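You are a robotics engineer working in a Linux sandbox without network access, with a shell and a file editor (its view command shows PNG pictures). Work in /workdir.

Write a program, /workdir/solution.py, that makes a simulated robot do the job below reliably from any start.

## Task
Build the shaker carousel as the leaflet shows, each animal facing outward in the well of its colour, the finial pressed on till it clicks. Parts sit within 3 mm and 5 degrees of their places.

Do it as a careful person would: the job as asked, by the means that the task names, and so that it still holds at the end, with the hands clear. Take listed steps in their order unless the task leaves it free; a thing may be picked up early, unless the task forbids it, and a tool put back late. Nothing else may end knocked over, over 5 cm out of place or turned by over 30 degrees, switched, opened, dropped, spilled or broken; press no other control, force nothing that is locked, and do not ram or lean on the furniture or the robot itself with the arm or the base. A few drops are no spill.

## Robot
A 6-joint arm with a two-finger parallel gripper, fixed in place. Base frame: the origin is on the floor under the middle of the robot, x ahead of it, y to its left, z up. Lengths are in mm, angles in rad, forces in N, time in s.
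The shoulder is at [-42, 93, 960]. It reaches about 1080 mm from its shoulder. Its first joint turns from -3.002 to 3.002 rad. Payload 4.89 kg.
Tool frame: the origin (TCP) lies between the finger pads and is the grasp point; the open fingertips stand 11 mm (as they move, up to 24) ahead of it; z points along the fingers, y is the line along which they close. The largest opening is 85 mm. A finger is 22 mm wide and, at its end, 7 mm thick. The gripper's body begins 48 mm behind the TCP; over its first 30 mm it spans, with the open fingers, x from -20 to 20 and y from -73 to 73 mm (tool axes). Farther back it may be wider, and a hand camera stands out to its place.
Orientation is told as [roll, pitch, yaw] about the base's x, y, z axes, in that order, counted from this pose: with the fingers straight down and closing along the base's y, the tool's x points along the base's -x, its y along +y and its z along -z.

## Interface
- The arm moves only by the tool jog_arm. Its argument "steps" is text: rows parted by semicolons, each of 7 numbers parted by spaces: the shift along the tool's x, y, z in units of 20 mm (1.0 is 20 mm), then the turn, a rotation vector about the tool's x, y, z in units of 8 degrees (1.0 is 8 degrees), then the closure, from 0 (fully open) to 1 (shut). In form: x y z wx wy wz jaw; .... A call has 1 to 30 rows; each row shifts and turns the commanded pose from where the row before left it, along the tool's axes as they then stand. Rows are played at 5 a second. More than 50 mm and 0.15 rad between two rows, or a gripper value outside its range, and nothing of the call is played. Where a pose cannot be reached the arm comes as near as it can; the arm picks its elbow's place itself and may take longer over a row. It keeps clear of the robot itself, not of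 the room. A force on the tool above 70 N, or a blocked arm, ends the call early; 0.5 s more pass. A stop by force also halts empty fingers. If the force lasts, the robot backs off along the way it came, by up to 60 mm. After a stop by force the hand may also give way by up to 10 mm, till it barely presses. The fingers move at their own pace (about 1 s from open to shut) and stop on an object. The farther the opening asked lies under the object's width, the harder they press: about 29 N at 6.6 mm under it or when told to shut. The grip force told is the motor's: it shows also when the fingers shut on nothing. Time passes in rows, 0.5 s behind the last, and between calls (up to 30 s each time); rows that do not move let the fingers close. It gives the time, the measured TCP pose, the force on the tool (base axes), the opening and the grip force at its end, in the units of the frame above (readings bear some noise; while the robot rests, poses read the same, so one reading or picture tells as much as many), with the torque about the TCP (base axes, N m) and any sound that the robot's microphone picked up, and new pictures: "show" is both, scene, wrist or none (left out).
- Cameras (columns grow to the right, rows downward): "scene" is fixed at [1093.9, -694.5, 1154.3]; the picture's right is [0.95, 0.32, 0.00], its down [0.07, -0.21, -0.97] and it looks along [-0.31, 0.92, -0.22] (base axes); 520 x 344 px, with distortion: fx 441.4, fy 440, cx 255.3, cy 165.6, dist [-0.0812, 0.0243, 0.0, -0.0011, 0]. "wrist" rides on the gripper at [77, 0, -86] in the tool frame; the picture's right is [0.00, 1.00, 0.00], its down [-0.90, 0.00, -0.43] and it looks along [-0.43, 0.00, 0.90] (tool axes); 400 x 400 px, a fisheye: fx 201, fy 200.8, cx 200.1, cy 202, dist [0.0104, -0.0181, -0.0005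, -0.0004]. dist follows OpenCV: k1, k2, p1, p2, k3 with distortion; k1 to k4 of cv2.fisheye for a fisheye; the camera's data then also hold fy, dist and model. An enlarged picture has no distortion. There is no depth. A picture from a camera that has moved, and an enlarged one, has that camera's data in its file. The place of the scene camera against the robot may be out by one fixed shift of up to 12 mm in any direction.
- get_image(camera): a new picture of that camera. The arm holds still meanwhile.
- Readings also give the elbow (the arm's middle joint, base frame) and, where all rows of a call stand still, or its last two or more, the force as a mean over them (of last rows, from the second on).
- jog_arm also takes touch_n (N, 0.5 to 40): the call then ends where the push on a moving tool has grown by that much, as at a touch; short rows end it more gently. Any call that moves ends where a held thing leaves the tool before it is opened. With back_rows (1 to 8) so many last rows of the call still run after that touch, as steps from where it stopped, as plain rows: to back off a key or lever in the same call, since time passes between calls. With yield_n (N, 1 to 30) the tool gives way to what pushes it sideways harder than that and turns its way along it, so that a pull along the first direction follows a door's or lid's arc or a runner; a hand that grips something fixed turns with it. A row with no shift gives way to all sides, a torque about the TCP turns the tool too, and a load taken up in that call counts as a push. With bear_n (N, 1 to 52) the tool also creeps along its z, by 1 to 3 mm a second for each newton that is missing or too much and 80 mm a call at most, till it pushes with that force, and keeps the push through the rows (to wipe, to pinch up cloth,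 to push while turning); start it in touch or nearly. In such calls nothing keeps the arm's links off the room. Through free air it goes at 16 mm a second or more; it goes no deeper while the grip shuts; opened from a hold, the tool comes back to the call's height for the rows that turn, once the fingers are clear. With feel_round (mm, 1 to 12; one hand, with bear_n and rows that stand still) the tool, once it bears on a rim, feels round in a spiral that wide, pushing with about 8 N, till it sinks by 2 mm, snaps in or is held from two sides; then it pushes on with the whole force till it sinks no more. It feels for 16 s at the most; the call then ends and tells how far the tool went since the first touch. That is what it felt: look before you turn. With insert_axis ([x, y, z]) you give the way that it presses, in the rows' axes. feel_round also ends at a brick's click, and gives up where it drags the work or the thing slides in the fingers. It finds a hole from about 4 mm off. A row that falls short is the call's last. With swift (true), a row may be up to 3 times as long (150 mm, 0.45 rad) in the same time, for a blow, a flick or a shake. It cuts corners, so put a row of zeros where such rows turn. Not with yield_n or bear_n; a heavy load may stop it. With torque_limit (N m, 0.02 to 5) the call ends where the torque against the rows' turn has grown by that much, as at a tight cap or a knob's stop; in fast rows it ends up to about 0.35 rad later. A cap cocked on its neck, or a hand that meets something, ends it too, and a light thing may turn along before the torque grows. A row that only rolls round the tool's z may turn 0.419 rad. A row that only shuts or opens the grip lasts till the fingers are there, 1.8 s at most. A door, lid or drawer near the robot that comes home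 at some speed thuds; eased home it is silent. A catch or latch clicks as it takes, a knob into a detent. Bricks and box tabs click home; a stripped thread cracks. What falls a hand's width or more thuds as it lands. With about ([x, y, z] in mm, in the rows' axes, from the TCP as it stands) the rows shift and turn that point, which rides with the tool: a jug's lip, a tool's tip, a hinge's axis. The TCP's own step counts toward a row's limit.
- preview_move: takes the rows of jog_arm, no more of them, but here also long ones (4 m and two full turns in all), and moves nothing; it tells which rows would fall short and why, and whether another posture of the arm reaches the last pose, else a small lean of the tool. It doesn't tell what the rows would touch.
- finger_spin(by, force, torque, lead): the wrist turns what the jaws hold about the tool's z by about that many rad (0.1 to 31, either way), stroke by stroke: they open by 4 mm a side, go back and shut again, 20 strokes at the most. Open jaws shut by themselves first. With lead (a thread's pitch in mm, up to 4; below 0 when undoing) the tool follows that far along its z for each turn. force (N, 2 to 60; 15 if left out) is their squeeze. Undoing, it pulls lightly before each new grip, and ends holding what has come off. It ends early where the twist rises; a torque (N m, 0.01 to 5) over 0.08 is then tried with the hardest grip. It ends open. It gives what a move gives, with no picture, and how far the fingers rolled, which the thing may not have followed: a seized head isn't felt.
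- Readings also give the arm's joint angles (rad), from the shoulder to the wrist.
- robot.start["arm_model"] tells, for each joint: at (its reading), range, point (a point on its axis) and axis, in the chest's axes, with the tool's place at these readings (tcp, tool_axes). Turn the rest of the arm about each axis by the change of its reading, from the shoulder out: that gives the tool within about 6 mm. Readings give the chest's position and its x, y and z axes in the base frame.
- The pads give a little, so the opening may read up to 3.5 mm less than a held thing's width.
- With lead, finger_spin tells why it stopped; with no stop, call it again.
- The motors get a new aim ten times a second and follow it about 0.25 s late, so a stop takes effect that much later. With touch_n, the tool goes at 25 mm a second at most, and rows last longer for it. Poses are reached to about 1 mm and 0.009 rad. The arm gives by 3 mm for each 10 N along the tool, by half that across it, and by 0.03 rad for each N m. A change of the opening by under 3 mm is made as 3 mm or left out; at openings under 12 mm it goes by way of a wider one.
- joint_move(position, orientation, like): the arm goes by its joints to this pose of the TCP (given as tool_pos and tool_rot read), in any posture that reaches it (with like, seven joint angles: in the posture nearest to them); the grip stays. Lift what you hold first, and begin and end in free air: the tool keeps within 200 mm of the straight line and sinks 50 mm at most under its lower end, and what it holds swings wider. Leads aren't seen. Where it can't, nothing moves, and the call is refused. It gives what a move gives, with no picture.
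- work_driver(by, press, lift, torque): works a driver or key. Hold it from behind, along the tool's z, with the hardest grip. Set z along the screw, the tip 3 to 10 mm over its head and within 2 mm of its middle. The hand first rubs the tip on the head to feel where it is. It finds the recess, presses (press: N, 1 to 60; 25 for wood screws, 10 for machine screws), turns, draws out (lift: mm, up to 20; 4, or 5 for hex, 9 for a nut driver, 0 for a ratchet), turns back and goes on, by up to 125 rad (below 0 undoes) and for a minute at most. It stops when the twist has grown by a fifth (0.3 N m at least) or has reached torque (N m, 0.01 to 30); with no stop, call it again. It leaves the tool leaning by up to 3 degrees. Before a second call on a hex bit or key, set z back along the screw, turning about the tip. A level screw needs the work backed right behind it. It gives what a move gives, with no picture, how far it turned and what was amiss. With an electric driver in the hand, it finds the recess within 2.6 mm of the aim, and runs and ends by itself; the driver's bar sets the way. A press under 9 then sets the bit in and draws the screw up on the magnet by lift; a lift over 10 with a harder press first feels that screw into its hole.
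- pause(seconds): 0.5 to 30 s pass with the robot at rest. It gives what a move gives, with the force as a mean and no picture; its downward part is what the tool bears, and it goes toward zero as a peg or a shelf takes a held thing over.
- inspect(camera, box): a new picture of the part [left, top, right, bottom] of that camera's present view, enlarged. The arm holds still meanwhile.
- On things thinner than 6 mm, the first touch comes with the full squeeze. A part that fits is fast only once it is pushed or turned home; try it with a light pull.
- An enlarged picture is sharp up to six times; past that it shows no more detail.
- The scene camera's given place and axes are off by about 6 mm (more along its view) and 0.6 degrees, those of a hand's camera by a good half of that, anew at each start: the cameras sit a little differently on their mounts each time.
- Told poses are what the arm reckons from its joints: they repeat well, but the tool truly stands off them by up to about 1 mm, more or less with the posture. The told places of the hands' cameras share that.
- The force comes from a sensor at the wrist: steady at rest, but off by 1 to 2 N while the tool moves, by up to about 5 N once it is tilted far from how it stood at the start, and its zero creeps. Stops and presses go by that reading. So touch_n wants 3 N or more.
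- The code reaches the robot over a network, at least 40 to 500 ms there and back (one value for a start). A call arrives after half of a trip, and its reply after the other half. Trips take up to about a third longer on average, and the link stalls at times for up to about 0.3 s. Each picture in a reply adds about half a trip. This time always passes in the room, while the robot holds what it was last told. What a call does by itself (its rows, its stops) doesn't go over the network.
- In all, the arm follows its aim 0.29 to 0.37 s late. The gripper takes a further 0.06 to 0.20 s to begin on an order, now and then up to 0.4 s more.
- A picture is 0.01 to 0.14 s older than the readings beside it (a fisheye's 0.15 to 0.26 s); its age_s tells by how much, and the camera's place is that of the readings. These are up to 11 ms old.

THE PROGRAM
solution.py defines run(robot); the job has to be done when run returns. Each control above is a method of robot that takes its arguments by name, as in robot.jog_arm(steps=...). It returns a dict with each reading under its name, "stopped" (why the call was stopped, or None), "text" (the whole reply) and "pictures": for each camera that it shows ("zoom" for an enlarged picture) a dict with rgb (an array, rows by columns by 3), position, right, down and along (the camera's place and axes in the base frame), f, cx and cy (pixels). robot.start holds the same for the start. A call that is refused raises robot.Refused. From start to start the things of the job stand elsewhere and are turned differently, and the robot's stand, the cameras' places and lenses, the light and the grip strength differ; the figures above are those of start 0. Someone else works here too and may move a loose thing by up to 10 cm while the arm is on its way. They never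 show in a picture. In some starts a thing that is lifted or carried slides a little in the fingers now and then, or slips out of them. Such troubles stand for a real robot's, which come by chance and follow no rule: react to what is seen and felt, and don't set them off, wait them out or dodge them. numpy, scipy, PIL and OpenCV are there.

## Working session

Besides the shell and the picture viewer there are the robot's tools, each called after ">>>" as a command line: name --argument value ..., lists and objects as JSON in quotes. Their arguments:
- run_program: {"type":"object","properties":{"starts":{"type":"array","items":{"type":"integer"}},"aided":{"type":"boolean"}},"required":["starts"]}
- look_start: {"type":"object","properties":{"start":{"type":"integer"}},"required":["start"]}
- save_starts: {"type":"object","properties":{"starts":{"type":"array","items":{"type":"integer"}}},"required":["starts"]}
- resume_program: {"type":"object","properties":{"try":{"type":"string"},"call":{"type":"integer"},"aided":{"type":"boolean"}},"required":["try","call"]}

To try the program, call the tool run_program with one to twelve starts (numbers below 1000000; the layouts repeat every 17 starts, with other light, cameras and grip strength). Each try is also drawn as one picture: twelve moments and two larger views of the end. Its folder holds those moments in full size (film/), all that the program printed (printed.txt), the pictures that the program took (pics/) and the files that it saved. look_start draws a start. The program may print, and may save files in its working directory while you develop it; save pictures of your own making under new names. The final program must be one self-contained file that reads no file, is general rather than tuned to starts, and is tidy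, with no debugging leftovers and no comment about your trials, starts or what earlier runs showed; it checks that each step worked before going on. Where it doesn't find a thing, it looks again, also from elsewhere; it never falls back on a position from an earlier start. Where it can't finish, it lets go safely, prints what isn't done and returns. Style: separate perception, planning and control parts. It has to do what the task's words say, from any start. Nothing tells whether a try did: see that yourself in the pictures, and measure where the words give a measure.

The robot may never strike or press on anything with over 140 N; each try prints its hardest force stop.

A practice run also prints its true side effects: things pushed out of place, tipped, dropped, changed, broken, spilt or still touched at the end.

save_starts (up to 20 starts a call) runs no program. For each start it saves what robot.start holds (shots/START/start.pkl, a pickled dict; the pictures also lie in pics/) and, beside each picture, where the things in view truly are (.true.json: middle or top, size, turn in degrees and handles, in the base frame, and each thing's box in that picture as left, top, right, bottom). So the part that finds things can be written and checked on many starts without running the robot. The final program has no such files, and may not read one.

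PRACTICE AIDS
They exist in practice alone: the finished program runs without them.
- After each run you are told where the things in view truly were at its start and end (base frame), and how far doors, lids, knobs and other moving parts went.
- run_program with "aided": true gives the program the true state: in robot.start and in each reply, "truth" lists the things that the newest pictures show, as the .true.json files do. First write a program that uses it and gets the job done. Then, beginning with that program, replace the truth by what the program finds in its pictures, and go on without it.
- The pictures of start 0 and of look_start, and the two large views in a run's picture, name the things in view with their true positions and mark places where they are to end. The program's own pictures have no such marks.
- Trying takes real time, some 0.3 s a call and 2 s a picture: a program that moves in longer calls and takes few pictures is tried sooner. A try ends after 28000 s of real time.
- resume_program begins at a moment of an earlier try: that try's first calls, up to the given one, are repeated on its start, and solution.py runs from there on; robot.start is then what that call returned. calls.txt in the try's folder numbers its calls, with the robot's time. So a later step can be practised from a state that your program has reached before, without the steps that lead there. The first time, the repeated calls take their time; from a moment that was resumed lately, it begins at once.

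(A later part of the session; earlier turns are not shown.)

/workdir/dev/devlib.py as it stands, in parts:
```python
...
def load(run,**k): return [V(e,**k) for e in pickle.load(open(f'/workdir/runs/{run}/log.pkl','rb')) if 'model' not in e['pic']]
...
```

```bash
cd /workdir; cat dev/p3c_bench.py dev/p4_planning.py
```

```text
# ======================================================================================================
# Perception: which part is where
# ======================================================================================================

def colour_gap(colour, paint):
    """How unlike a colour is to a paint, both as shares of the table's colour; up to about 2 is alike."""
    seen, known = hue(150 * np.array([colour, paint]))
    shade = np.log(np.mean(colour) / np.mean(paint)) / 0.2
    return np.hypot(norm((seen - known) / ([0.08, 0.035] + 0.12 * np.abs(known))), shade)


def lying_poses(part, position, rolls, headings):
    """Poses of a part that lies on its side with its middle over a position."""
    shape, poses = part.shape, []
    centre = shape.skin.mean(0)
    for roll in np.arange(rolls) * 2 * np.pi / rolls:
        choices = [turn([0, np.pi / 2 + pitch, 0]) @ turn(roll * UP) for pitch in np.linspace(-0.5, 0.5, 41)]
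        axes = min(choices, key=lambda axes: ((centre - shape.skin) @ axes[2]).max())
        origin = -axes @ shape.middle * [1, 1, 0] - UP * (shape.skin @ axes[2]).min()
        poses += [standing(position, yaw) @ frame(origin, axes) for yaw in np.arange(headings) * 2 * np.pi / headings]
    return poses


def standing_poses(part, position):
    count = {0: 1, 1: 24}.get(part.folds, 8)
    return [standing(position, 2 * np.pi / max(part.folds, 1) * index / count) for index in range(count)]


def is_upright(pose):
    return tilt_of(pose) < 0.3


def resting_slack(pose):
    """How a thing on the table may differ from a guess of its pose."""
    return STANDS if is_upright(pose) else np.array([10, 10, 1.5, 0.2, 0.2, 0.4])


class Bench:
    """What is known of the table and of the things on it."""

    def __init__(self, height):
        self.height, self.hue, self.chart = height, None, None
        self.poses = {}                 # of every part that has been found, and is not in the hand
        self.views = {}                 # the close look on which a loose part's pose rests
        self.built = []
        self.strangers = np.zeros((0, 3))

    def screens(self, *but):
        return [(part.shape, pose) for part, pose in self.poses.items() if part not in but]

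    def points(self, parts):
        return np.vstack([np.zeros((0, 3))] + [apply(self.poses[part], part.shape.skin) for part in parts])

    def obstacles(self, *but):
        return np.vstack([self.strangers, self.points(part for part in self.poses if part not in but)])

    def forget(self, part):
        self.poses.pop(part, None)
        self.views.pop(part, None)

    def riders(self, part):
        """The built parts that rest on a part, directly or not."""
        return [rider for other in self.built if other.carrier is part for rider in [other, *self.riders(other)]]

    def update(self, part, pose):
        """A part of the carousel has been measured anew: what it bears goes with it."""
        motion = pose @ inverse(self.poses[part])
        for other in [part, *self.riders(part)]:
            self.poses[other] = motion @ self.poses[other]

    def seat(self, part):
        """Where a part belongs. Both trays and the canopy are turned alike, as on the leaflet."""
        pose = self.poses[part.carrier] @ part.seat
        if part in (SMALL_TRAY, CANOPY):
            pose = pose @ standing((0, 0, 0), yaw_of(self.poses[LARGE_TRAY]) - yaw_of(pose))
        return pose

    def draw_chart(self, views):
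        carousel = [(part.shape, self.poses[part]) for part in self.built if len(self.built) > 1]
        self.chart = Chart([Sight(view, self.hue, self.height, carousel) for view in views], self.height)

    def hue_gap(self, view, points, paint):
        """How unlike the hue at these points is to a paint's."""
        known = hue(150 * np.array(paint))
        return norm((np.median(hue(view.colours(points)), 0) - self.hue - known) / ([0.14, 0.06] + 0.3 * np.abs(known)))

    def wears_its_colour(self, part, pose, view):
        """Whether the part's own colour is seen where it is thought to be."""
        points = apply(pose, part.shape.skin)
        points = points[view.shows(points, [(part.shape, raised(pose, -0.5)), *self.screens(part)])]
        return len(points) > 10 and (part.is_disc or self.hue_gap(view, points, part.colour) < 2.5)

    def turn_by_colour(self, part, pose, view):
        """Of the turns in which a disc's edges look the same, the one that its colours show."""
        def mismatch(turned):
            places = apply(turned, [place for place, _ in part.spots])
            seen = view.shows(places, self.screens(part))
            gaps = [min(self.hue_gap(view, place + 3 * circle(6) @ np.eye(3)[:2], paint), 5)
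                    for place, (_, paint) in zip(places, part.spots)]
            return np.sum(seen * gaps)

        return min((pose @ standing((0, 0, 0), 2 * np.pi * index / part.folds) for index in range(part.folds)),
                   key=mismatch) if part.spots else pose

    def find_disc(self, part):
        """The best fit of a disc to a round patch of the chart, or None."""
        fits = []
        for place, radius in self.chart.peaks(self.chart.taken, 50):
            if abs(radius - part.shape.radius) < 30:
                rim = place + part.shape.radius * circle(24) @ np.eye(3)[:2]
                view = max((sight.view for sight in self.chart.sights),
                           key=lambda view: view.shows(rim).sum() - norm(view.eye - place) / 100)
                fit = search(part.shape, standing_poses(part, place), view, reach=30,
                             slack=STANDS + [0, 0, 4, 0, 0, 0], tries=3)
                fit.pose = self.turn_by_colour(part, fit.pose, view)
                fit.pose[2, 3] = self.height
                fits.append(fit)
        return max((fit for fit in fits if fit.support > 0.3), key=lambda fit: fit.support, default=None)

    def unexplained(self, margin):
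        """The taken cells of the chart that no known part accounts for."""
        cells = self.chart.taken.copy()
        if self.poses:
            cells[cells] = cKDTree(self.points(self.poses)[:, :2]).query(self.chart.places[cells][:, :2])[0] > margin
        return cells

    def find_small_parts(self, parts, refuted):
        """Shares the small blobs of the chart out among parts; refuted lists (part, place) that proved wrong."""
        cells = self.unexplained(6)
        cells &= ~ndimage.binary_dilation(ndimage.binary_opening(cells, iterations=22), iterations=8)
        blobs = [self.chart.blob(*peak) for peak in self.chart.peaks(cells, 7)]
        costs = np.zeros((len(parts), len(blobs)))
        for (row, column), _ in np.ndenumerate(costs):
            part, blob = parts[row], blobs[column]
            size = np.hypot((blob.radius - 3 - norm(part.shape.skin[0])) / 4, (blob.height - 18 - part.shape.height) / 20)
            wrong = any(other is part and norm(place - blob.position) < 20 for other, place in refuted)
            costs[row, column] = min(colour_gap(blob.colour, part.colour) + min(size, 2.5) + 20 * wrong, 9)
        return {parts[row]: blobs[column].position for row, column in zip(*linear_sum_assignment(costs))
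                if costs[row, column] < 9}

    def mark_strangers(self):
        """Whatever else stands on the table becomes an obstacle, as tall as it may be."""
        cells = ndimage.binary_opening(self.unexplained(16), iterations=5)
        places = self.chart.places[::4, ::4][cells[::4, ::4]]
        tops = self.chart.tops(places, 280)
        self.strangers = np.vstack([places[tops >= z] + z * UP for z in range(0, 280, 10)])

    def identify(self, part, place, view):
        """The pose of a loose part near a place, standing or lying, from a close look; or None."""
        screens = self.screens(part)
        fit = search(part.shape, standing_poses(part, place), view, screens, reach=18)
        if not part.is_disc and (fit.support < 0.46 or part is FINIAL):
            guesses = lying_poses(part, place, 10 if part.is_animal else 1, 20 if part.is_animal else 36)
            lying = search(part.shape, guesses, view, screens, 15 + part.shape.height / 4, resting_slack(guesses[0]), 10)
            fit = max(fit, lying, key=lambda fit: fit.support)
        if fit.support > 0.25 and self.wears_its_colour(part, fit.pose, view):
            return self.turn_by_colour(part, fit.pose, view)
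        return None


# ======================================================================================================
# Planning
# ======================================================================================================

@dataclass
class Load:
    part: Part
    pose: np.ndarray                    # in the tool frame


@dataclass
class Transfer:
    grasp: np.ndarray                   # the tool's pose in the part's frame
    opening: int                        # of the fingers on the way in and out
    goal: np.ndarray                    # where the part is to stand


def grasp_on(part, pose, direction, lean, table):
    """The tool's pose in a part's frame that lays the pads on its grip, or None where the table is in the way."""
    low, high, width = part.grip
    sine, tip = abs(np.sin(lean)), fingertip(width)
    aside, back = np.clip(15 * lean, -5, 5), 10 * sine
    axes = tool_axes(direction, lean)
    height = low + back * np.cos(lean) + (PAD_WIDTH / 2 - abs(aside)) * sine
    grasp = frame(height * UP - axes @ [aside, 0, tip - back], axes)
    corners = apply(pose @ grasp, [[side * PAD_WIDTH / 2, 0, tip] for side in (1, -1)])
    grasp = shifted(grasp, max(table + 2 - corners[:, 2].min(), 0) * pose[2, :3])
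    return grasp if apply(inverse(grasp), (high - 1) * UP)[2] < tip - 4 else None


class Planner:
    """Finds viewpoints, grasps and routes on which hand, arm and load keep clear of everything known."""

    FAR = 30.0                          # clearances beyond this are not told apart
    LEANS = np.array([0, 0.17, 0.35, 0.52, 0.7, 0.87, 1.0, 1.13, 1.3, 1.57])

    def __init__(self, linkage, bench):
        self.linkage, self.bench = linkage, bench

    def clearances(self, tool, opening, points, load=None):
        """How far the robot and its load stay from the points, and how far from the table."""
        joints = self.linkage.solve(tool)[2]
        bodies = [hand(opening), CAMERA]
        lowest = min(apply(tool, body.skin)[:, 2].min() for body in bodies)
        if load:
            lowest = min(lowest, apply(tool @ load.pose, load.part.shape.skin[::3])[:, 2].min())
        arm_lowest = joints[:, 2].min() - self.linkage.THICKNESS
        gap, tall = self.FAR, points[points[:, 2] > arm_lowest - self.FAR]
        for start, end in zip(joints, joints[1:]):
            share = np.clip((tall - start) @ (end - start) / norm(end - start) ** 2, 0, 1)
            gap = (norm(tall - start - share[:, None] * (end - start)) - self.linkage.THICKNESS).min(initial=gap)
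        local = apply(inverse(tool), points[points[:, 2] > lowest - self.FAR])
        near = local[(np.abs(local[:, 1]) < 90 + self.FAR) & (np.abs(local[:, 0] - 20) < 80 + self.FAR)]
        for box in (box for body in bodies for box in body.solids):
            gap = box.distance(near).min(initial=gap)
        if load:
            local, shape = apply(inverse(load.pose), local), load.part.shape
            beyond = np.maximum(norm(local[:, :2]) - shape.radius, np.abs(local[:, 2] - shape.middle[2]) - shape.middle[2])
            gap = beyond.min(initial=gap)
        return gap, min(lowest, arm_lowest) - self.bench.height

    def aloft(self, pose, height):
        """The pose raised to a height, and drawn in as far as the arm's reach needs."""
        pose = raised(pose, max(height - pose[2, 3], 0))
        inward = -heading(self.linkage.bearing(pose[:3, 3]))
        choices = (shifted(pose, step * inward) for step in range(0, 200, 8))
        return next(filter(self.linkage.reaches, choices), pose)

    def route(self, start, goal, opening, load=None):
        """Legs from start to goal: up, across as low as is safe, and down. None if there is no way."""
        points = self.bench.obstacles()
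        lower = min(start[2, 3], goal[2, 3])
        for height in np.arange(lower, self.bench.height + 520, 20):
            path = self.linkage.sweep(self.aloft(start, height), self.aloft(goal, height))
            path = [self.aloft(pose, 0) for pose in path]
            if all(self.linkage.reaches(pose) and min(self.clearances(pose, opening, points, load)) > 16
                   for pose in path[1:]):
                return [path[:1], path[1:], [goal]]
        return None

    def viewpoint(self, shape, pose, screens, tool, mount, opening, load=None, unlike=None):
        """A tool pose near the present one for a slanting, open view of a shape, from another side than unlike."""
        middle, points = apply(pose, shape.middle), self.bench.obstacles()
        bearing, roll = self.linkage.bearing(middle), self.linkage.solve(tool)[0][3]
        candidates = []
        for yaw, lean, slant, farther in product(np.linspace(-2.8, 2.8, 13), (0, 0.25, 0.5, 0.75),
                                                 (0.4, -0.2, -0.4) if load else (0.4,), (0, 50, 110, 180)):
            axes = tool_axes(bearing + yaw, lean)
            ray = axes @ [-np.sin(slant), 0, np.cos(slant)]
            eye = middle - (190 + 0.7 * shape.reach + farther) * ray
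            cost = 0.1 * abs(yaw + roll) + 2 * abs(lean + slant - 0.68) + farther / 150
            if unlike is not None:
                cost += 3 * max(ray @ unit(middle - unlike) - 0.7, 0) / 0.3
            candidates.append((cost, frame(eye - axes @ mount[:3, 3], axes), eye))
        best, best_cost = None, np.inf
        for cost, candidate, eye in sorted(candidates, key=lambda entry: entry[0]):
            if cost >= best_cost:
                break
            if self.linkage.reaches(candidate) and min(self.clearances(candidate, opening, points, load)) > 20:
                outline = apply(pose, shape.outline(apply(inverse(pose), eye))[0])[::2]
                blinds = [(hand(opening), candidate)] + ([(load.part.shape, candidate @ load.pose)] if load else [])
                beside = unit(outline - eye) @ (candidate @ mount)[:3, 2] < np.cos(0.95)
                cost += 8 * np.mean(beside | hidden(outline, eye, blinds + screens))
                if cost < best_cost:
                    best, best_cost = candidate, cost
        return best

    def crowding(self, tool, opening, firm, others, rise):
        """The cost of going straight down to a tool pose: infinite where the hand would touch something."""
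        if not (self.linkage.reaches(tool) and self.linkage.reaches(raised(tool, rise))):
            return np.inf
        if min(self.clearances(tool, opening, firm)) < 1.0:
            return np.inf
        gap = min(self.clearances(raised(tool, step), opening, others)[0] for step in (0, 20, 45))
        return np.inf if gap < 3 else max(12 - gap, 0) ** 2 / 25

    def grasps(self, part):
        """Grasps of a part as it lies now, with their costs, the best first."""
        pose, found = self.bench.poses[part], []
        for direction, lean in product(np.arange(48) * np.pi / 24, np.union1d(self.LEANS, -self.LEANS)):
            axes = pose[:3, :3] @ tool_axes(direction, lean)
            slant = np.arccos(np.clip(-axes[2, 2], -1, 1))
            if abs(axes[2, 1]) < 0.07 + (tilt_of(pose) if is_upright(pose) else 0) and slant < 1.6:
                grasp = grasp_on(part, pose, direction, lean, self.bench.height)
                if grasp is not None and self.linkage.reaches(pose @ grasp):
                    cost = 2 * abs(lean) + 2 * slant + 0.1 * abs(self.linkage.solve(pose @ grasp)[0][3])
                    if part.is_animal:
                        cost += 4 * abs(np.sin(direction)) + 0.3 * (1 + np.cos(direction))
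                    found.append((cost, grasp))
        return sorted(found, key=lambda entry: entry[0])

    def transfer(self, part, goals, base, steepest):
        """The best way to take a part and stand it at one of the goals, on the base part or the table."""
        pose, bench = self.bench.poses[part], self.bench
        beneath = [other for other in bench.poses if other.is_disc and other is not part]
        own, others = bench.points([part, *beneath]), bench.obstacles(part, *beneath)
        rest, best, best_cost = bench.obstacles(part, *base, *beneath), None, np.inf
        support = bench.points([*base, *beneath])
        for cost, grasp in self.grasps(part):
            if cost >= best_cost:
                break
            if -grasp[2, 2] < np.cos(steepest):
                continue
            picks = [(self.crowding(pose @ grasp, opening, own, others, 60) + extra, opening)
                     for opening, extra in ((round(part.grip[2] + 16), 0), (round(part.grip[2] + 9), 1))]
            pick_cost, opening = min(picks)
            roll = self.linkage.solve(pose @ grasp)[0][3]
            options = []
            for extra, goal in goals:
                posture, possible, _ = self.linkage.solve(goal @ grasp)
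                if possible and abs(posture[3]) < 2.9:
                    options.append((cost + pick_cost + extra + 0.1 * abs(posture[3] - roll), goal))
            for total, goal in sorted(options, key=lambda entry: entry[0]):
                if total >= best_cost:
                    break
                total += self.crowding(goal @ grasp, opening, support, rest, part.lead_in + 30)
                if total < best_cost:
                    best, best_cost = Transfer(grasp, opening, goal), total
        return best

    def to_seat(self, part):
        seat = self.bench.seat(part)
        turns = 1 if part.is_animal or part is SMALL_TRAY else 8 if part is CANOPY else 16
        goals = [(0, seat @ standing((0, 0, 0), 2 * np.pi * index / turns)) for index in range(turns)]
        steepest = 0.4 if part.is_animal else 1.6 if part is FINIAL else 1.05 if part is CANOPY else 0.55
        return self.transfer(part, goals, [part.carrier], steepest)

    def parking_places(self, part, near):
        """Free places on the table, well within reach, with a cost for their distance from a point."""
        chart = self.bench.chart
        inland = ndimage.distance_transform_edt(chart.table) * chart.CELL > part.shape.radius + 40
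        places = chart.places[::10, ::10][inland[::10, ::10]]
        room = cKDTree(self.bench.obstacles(part)[:, :2]).query(places[:, :2])[0] - part.shape.radius
        radii = self.linkage.radius(places)
        costs = norm((places - near)[:, :2]) / 200 + np.maximum(60 - room, 0) / 15
        good = (room > 18) & (radii > 480) & (radii < 860)
        return sorted(zip(costs[good], places[good]), key=lambda entry: entry[0])

    def to_table(self, part):
        places = self.parking_places(part, self.bench.poses[part][:3, 3])[:60:3]
        goals = [(cost, standing(place, yaw)) for cost, place in places for yaw in np.arange(12) * np.pi / 6]
        return self.transfer(part, goals, [], 1.6)
```

```bash
cd /workdir; cat dev/p5_control.py dev/collect.py dev/d.py; ls runs; ls runs/009_start102; cat tmp/grid.py tmp/show.py
```

```text
# ======================================================================================================
# Control
# ======================================================================================================

def pose_of(reading):
    return frame(reading["tool_pos"], Rotation.from_euler("xyz", reading["tool_rot"]).as_matrix() @ FINGERS_DOWN)


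class Arm:
    """Moves the tool to poses of the base frame."""

    ROWS_PER_CALL = 30

    def __init__(self, robot):
        self.robot, self.reading = robot, robot.start
        self.aim, self.closure = self.pose, 0.0

    @property
    def pose(self):
        return pose_of(self.reading)

    @property
    def opening(self):
        return self.reading["grip_width"]

    def play(self, rows, **options):
        steps = "; ".join(" ".join(f"{value:.5f}" for value in (*row, self.closure)) for row in rows)
        self.reading = self.robot.jog_arm(steps=steps, **options)
        return not self.reading["stopped"]

    def follow(self, *legs, speed=200.0, rest=0, **options):
        """Goes along the legs, each a list of poses; tells whether it came to the end without being stopped."""
        path = [self.aim]
        for leg in legs:
            path += self.timed([path[-1], *leg], speed)[len(path) == 1:]
        path += [path[-1]] * rest
        for begin in range(0, len(path) - 1, self.ROWS_PER_CALL):
            piece = path[begin:begin + self.ROWS_PER_CALL + 1]
            steps = [inverse(a) @ b for a, b in zip(piece, piece[1:])]
            rows = [[*step[:3, 3] / 20, *np.degrees(turn_vector(step[:3, :3])) / 8] for step in steps]
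            if not self.play(rows, **options) or norm(self.pose[:3, 3] - piece[-1][:3, 3]) > 15:
                self.aim = self.pose
                return False
            self.aim = piece[-1]
        return True

    @staticmethod
    def timed(poses, speed):
        """The same path as one pose for each row."""
        turns = [turn_vector(a[:3, :3].T @ b[:3, :3]) for a, b in zip(poses, poses[1:])]
        shifts = np.diff([pose[:3, 3] for pose in poses], axis=0)
        rows = np.maximum(norm(shifts) / (speed / 5), norm(turns) / min(0.14, speed / 600)) + 1e-6
        ends, path = np.append(0, np.cumsum(rows)), []
        for time in np.linspace(0, ends[-1], int(ends[-1]) + 2):
            leg = min(np.searchsorted(ends, time, "right"), len(rows)) - 1
            share = (time - ends[leg]) / rows[leg]
            path.append(frame(poses[leg][:3, 3] + share * shifts[leg], poses[leg][:3, :3] @ turn(share * turns[leg])))
        return path

    def set_opening(self, opening):
        self.closure = float(np.clip(1 - opening / FULL_OPENING, 0, 1))
        self.play(np.zeros((2, 6)))


class Eye:
    """Takes enlarged pictures with the hand's camera."""

    WIDE = [85, 50, 315, 240]

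    def __init__(self, robot, arm):
        self.robot, self.arm = robot, arm
        self.fisheye = robot.start["pictures"]["wrist"]
        self.mount = Mount(inverse(arm.pose) @ camera_pose(self.fisheye))

    def picture(self, box):
        picture = self.robot.inspect(camera="wrist", box=[int(round(edge)) for edge in box])["pictures"]["zoom"]
        tool = frame(self.arm.pose[:3, 3], camera_pose(picture)[:3, :3] @ self.mount.told[:3, :3].T)
        return View(picture, tool, self.mount, round(self.arm.opening))

    def wide(self):
        return self.picture(self.WIDE)

    def close_up(self, points, margin):
        """A picture of these points, with a margin round them."""
        seen = apply(inverse(self.arm.pose @ self.mount.pose), points)
        angle = np.minimum(np.arctan2(norm(seen[:, :2]), seen[:, 2]), 1.0)
        pixels = self.fisheye["f"] * angle[:, None] * unit(seen[:, :2]) + [self.fisheye["cx"], self.fisheye["cy"]]
        border = self.fisheye["f"] * margin / np.median(norm(seen))
        low = np.clip(pixels.min(0) - border, [30, 10], [330, 255])
        high = np.clip(pixels.max(0) + border, low + 40, [370, 295])
        return self.picture([*low, *high])
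import pickle
def run(robot):
    arm=Arm(robot);eye=Eye(robot,arm);K=Linkage(robot.start);log=[]
    def keep(v,tag):log.append(dict(tag=tag,rgb=v.rgb,f=v.focal,c=v.centre,tool=v.tool,opening=v.opening))
    def go(p,rest=1):
        ok=arm.follow(K.sweep(arm.aim,p),rest=rest)
        if not ok or norm(arm.pose[:3,3]-p[:3,3])>2:print('go',ok,arm.reading['stopped'],(arm.pose[:3,3]-p[:3,3]).round(1))
    s=robot.start['pictures']['scene'];c=s['position']+s['along']*(830-s['position'][2])/s['along'][2];b0=K.bearing(c)
    for k in range(-4,5):
        b=b0+k*.25;go(frame(K.point(b,(810,640)[k%2],1080),tool_axes(b)));keep(eye.wide(),'survey')
    T=robot.start['truth'];c=np.array([t for t in T if 'foot' in t['name']][0]['centre'])*[1,1,0]+[0,0,760];b=K.bearing(c)
    for y,l,dist,off in((2.4,-.1,330,0),(1.4,.45,270,.1),(0,.5,260,.1),(0,-.3,380,0),(0,0,250,.3),(-1.5,.45,270,.1),(-2.6,-.1,330,0)):
        R=tool_axes(b+y,l);t=.445-off;cam=c-dist*(R@[-np.sin(t),0,np.cos(t)]);p=frame(cam-R@eye.mount.told[:3,3],R)
        if K.reaches(p) and all(K.reaches(q) for q in K.sweep(arm.aim,p)): go(p);keep(eye.close_up(c-20*UP+FOOT.shape.skin,15),'foot')
    pickle.dump(dict(log=log,told=eye.mount.told,truth=T,start={k:v for k,v in robot.start.items() if k!='pictures'},scene={k:v for k,v in s.items() if k!='rgb'}),open('log.pkl','wb'))
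import pickle,sys,time,glob,os
for _f in sorted(glob.glob('/workdir/dev/p[0-9]*.py')): exec(compile(open(_f).read(),_f,'exec'))
sys.path.insert(0,'/workdir/tmp')
from grid import grid
np.set_printoptions(suppress=True,precision=2,linewidth=170)
def loadlog(run):
    D=pickle.load(open(f'/workdir/runs/{run}/log.pkl','rb'));m=Mount(D['told']);D['mount']=m;D['views']=[]
    if 'cal' in D:m.pose=D['cal']
    for e in D['log']:
        rgb=e['rgb'] if 'rgb' in e else cv2.imdecode(e['jpg'],1)
        v=View(dict(rgb=rgb,f=e['f'],cx=e['c'][0],cy=e['c'][1]),e['tool'],m,e['opening']);v.tag=e['tag'];v.e=e;D['views'].append(v)
    return D
def overlay(v,things,sc=2,screens=(),col=(255,255,0)):
    im=cv2.resize(v.rgb,None,fx=sc,fy=sc,interpolation=cv2.INTER_CUBIC)
    for shape,pose in things:
        for u in (v.outline(shape,pose,screens)[1]+.5)*sc-.5: cv2.circle(im,tuple(int(round(c*16)) for c in u),12,col,-1,cv2.LINE_AA,4)
    return im
RUNS=sorted(os.path.basename(p) for p in glob.glob('/workdir/runs/009_*'))
def loadold(run,c):
    cams=pickle.load(open('/workdir/tmp/cams.pkl','rb'));x=cams[c];out=[]
    told=frame([77,0,-86],np.column_stack([[0,1,0],unit([-.9028,0,-.43]),unit([-.43,0,.9028])]))
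    m=Mount(told);m.pose=told@frame(x[:3],turn(x[3:]/100))
    for e in pickle.load(open(f'/workdir/runs/{run}/log.pkl','rb')):
        if 'model' in e['pic']:continue
        v=View(e['pic'],frame(e['p'],camera_pose(e['pic'])[:3,:3]@told[:3,:3].T),m,round(e['w']));v.tag=e['tag'];v.e=e;out.append(v)
    return out
002_start1
003_start5
004_start7
005_start7
006_start11
006_start7
007_start0
007_start10
007_start11
007_start13
007_start23
007_start3
008_start7
009_start102
009_start103
009_start104
009_start106
009_start107
009_start108
009_start110
009_start111
009_start114
009_start116
009_start117
009_start118
calls.txt
film
film.png
log.pkl
pics
printed.txt
solution.py
import sys,numpy as np
from PIL import Image, ImageDraw
def grid(ims,c,out=None,labels=None,scale=1):
    ims=[Image.open(i).convert('RGB') if isinstance(i,str) else (Image.fromarray(i) if isinstance(i,np.ndarray) else i) for i in ims]
    ims=[i.resize((int(i.width*scale),int(i.height*scale)),Image.LANCZOS) if scale!=1 else i for i in ims]
    W=max(i.width for i in ims);H=max(i.height for i in ims)
    R=(len(ims)+c-1)//c
    g=Image.new('RGB',(W*c,H*R))
    d=ImageDraw.Draw(g)
    for k,i in enumerate(ims):
        g.paste(i,(k%c*W,k//c*H))
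        if labels: d.text((k%c*W+3,k//c*H+3),str(labels[k]),fill=(255,255,0),stroke_width=1,stroke_fill=(0,0,0))
    if out: g.save(out)
    return g
if __name__=='__main__':
    grid(sys.argv[4:],int(sys.argv[2]),sys.argv[1],[s.split('/')[-1] for s in sys.argv[4:]],float(sys.argv[3]))
import sys,pickle
sys.path.insert(0,'/workdir/tmp')
from grid import grid
L=pickle.load(open(sys.argv[1],'rb'))
f=sys.argv[2]; c=int(sys.argv[3]); sc=float(sys.argv[4]) if len(sys.argv)>4 else 1
sel=[(i,e) for i,e in enumerate(L) if eval(f)]
grid([e['pic']['rgb'] for i,e in sel],c,'/workdir/tmp/a.png',[f"{i} {e['tag']} f={e['pic']['f']:.0f}" for i,e in sel],sc)
print(len(sel),len(L))
```

View /workdir/start0/pics/000_scene.png

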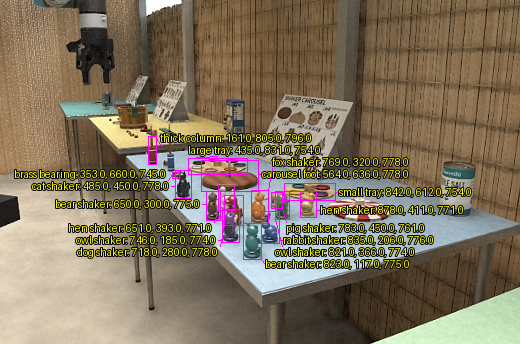

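```bash
cd /workdir; ls runs/003_start5/pics; python3 tmp/grid.py tmp/a.png 3 1.3 $(ls runs/003_start5/pics/*zoom.png | head -6); cat runs/009_start102/calls.txt | head -20; cat runs/009_start102/printed.txt; python3 - <<'E'
import pickle
D=pickle.load(open('/workdir/runs/009_start102/log.pkl','rb'))
for t in D['truth']: print(t)
print({k:v for k,v in D['start'].items() if k not in('truth','arm_model','text')})
print(D['start']['text'])
E
```

```text
000_scene.json
000_scene.png
000_wrist.json
000_wrist.png
001_zoom.json
001_zoom.png
002_zoom.json
002_zoom.png
003_zoom.json
003_zoom.png
004_zoom.json
004_zoom.png
005_zoom.json
005_zoom.png
006_zoom.json
006_zoom.png
1 6.7 s jog_arm
2 8.6 s jog_arm
3 8.7 s inspect
4 11.1 s jog_arm
5 11.2 s inspect
6 14.4 s jog_arm
7 14.5 s inspect
8 16.9 s jog_arm
9 17.0 s inspect
10 19.4 s jog_arm
11 19.5 s inspect
12 22.7 s jog_arm
13 22.8 s inspect
14 25.2 s jog_arm
15 25.3 s inspect
16 27.7 s jog_arm
17 27.8 s inspect
18 30.2 s jog_arm
19 30.3 s inspect
20 34.5 s jog_arm
{'name': 'carousel foot', 'centre': [564.0, 636.0, 778.0], 'size': [190.0, 190.0, 76.0], 'yaw': 134.0, 'tilt': 0, 'foot_top_z': [740.0, 816.0]}
{'name': 'brass bearing', 'centre': [353.0, 660.0, 745.0], 'size': [42.0, 42.0, 10.0], 'yaw': -72.0, 'tilt': 0, 'foot_top_z': [740.0, 750.0]}
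{'name': 'large tray', 'centre': [435.0, 831.0, 754.0], 'size': [226.0, 226.0, 28.0], 'yaw': -45.0, 'tilt': 0, 'foot_top_z': [740.0, 768.0]}
{'name': 'hen shaker', 'centre': [651.0, 393.0, 771.0], 'size': [37.0, 40.0, 62.0], 'yaw': -58.0, 'tilt': 0, 'foot_top_z': [740.0, 802.0]}
{'name': 'pig shaker', 'centre': [783.0, 450.0, 761.0], 'size': [37.0, 41.0, 42.0], 'yaw': 55.0, 'tilt': 0, 'foot_top_z': [740.0, 782.0]}
{'name': 'fox shaker', 'centre': [769.0, 320.0, 778.0], 'size': [37.0, 37.0, 77.0], 'yaw': 100.0, 'tilt': 0, 'foot_top_z': [740.0, 817.0]}
{'name': 'rabbit shaker', 'centre': [835.0, 206.0, 776.0], 'size': [37.0, 39.0, 71.0], 'yaw': -57.0, 'tilt': 0, 'foot_top_z': [740.0, 811.0]}
{'name': 'bear shaker', 'centre': [650.0, 300.0, 775.0], 'size': [37.0, 37.0, 70.0], 'yaw': 111.0, 'tilt': 0, 'foot_top_z': [740.0, 810.0]}
{'name': 'owl shaker', 'centre': [821.0, 366.0, 774.0], 'size': [37.0, 37.0, 68.0], 'yaw': 113.0, 'tilt': 0, 'foot_top_z': [740.0, 808.0]}
{'name': 'cat shaker', 'centre': [485.0, 450.0, 778.0], 'size': [37.0, 37.0, 77.0], 'yaw': -21.0, 'tilt': 0, 'foot_top_z': [740.0, 817.0]}
{'name': 'thick column', 'centre': [161.0, 805.0, 796.0], 'size': [30.0, 30.0, 112.0], 'yaw': -113.0, 'tilt': 0, 'foot_top_z': [740.0, 852.0]}
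{'name': 'small tray', 'centre': [842.0, 612.0, 754.0], 'size': [160.0, 160.0, 28.0], 'yaw': -40.0, 'tilt': 0, 'foot_top_z': [740.0, 768.0]}
{'name': 'hen shaker', 'centre': [878.0, 411.0, 771.0], 'size': [37.0, 40.0, 62.0], 'yaw': 88.0, 'tilt': 0, 'foot_top_z': [740.0, 802.0]}
{'name': 'owl shaker', 'centre': [746.0, 185.0, 774.0], 'size': [37.0, 37.0, 68.0], 'yaw': 101.0, 'tilt': 0, 'foot_top_z': [740.0, 808.0]}
{'name': 'dog shaker', 'centre': [718.0, 280.0, 778.0], 'size': [37.0, 37.0, 77.0], 'yaw': -52.0, 'tilt': 0, 'foot_top_z': [740.0, 817.0]}
{'name': 'bear shaker', 'centre': [823.0, 117.0, 775.0], 'size': [37.0, 37.0, 70.0], 'yaw': 165.0, 'tilt': 0, 'foot_top_z': [740.0, 810.0]}
{'stopped': None, 'time_s': 0.0, 'tool_pos': [92.6, 628.8, 1025.3], 'tool_rot': [0.0, 0.0, 0.0], 'force': [0.0, 0.0, 0.0], 'wrist_torque': [0.0, 0.0, 0.0], 'grip_width': 85.1, 'gripper_force': 0.2, 'joint angles': [1.306, 0.323, 0.0, 1.494, 1.819, 1.571, 1.304], 'elbow': [89.0, 132.1, 1363.1], 'chest position': [-0.1, -0.0, 959.9], 'chest axes': [[1.0, 0.0, 0.0], [0.0, 1.0, 0.0], [0.0, 0.0, 1.0]]}
time_s: 0.0
tool_pos: [92.6, 628.8, 1025.3]
tool_rot: [0.0, 0.0, 0.0]
force: [0.0, 0.0, 0.0]
wrist_torque: [0.0, 0.0, 0.0]
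grip_width: 85.1
gripper_force: 0.2
joint angles: [1.306, 0.323, 0.0, 1.494, 1.819, 1.571, 1.304]
elbow: [89.0, 132.1, 1363.1]
chest position: [-0.1, -0.0, 959.9]
chest axes: [[1.0, 0.0, 0.0], [0.0, 1.0, 0.0], [0.0, 0.0, 1.0]]
```

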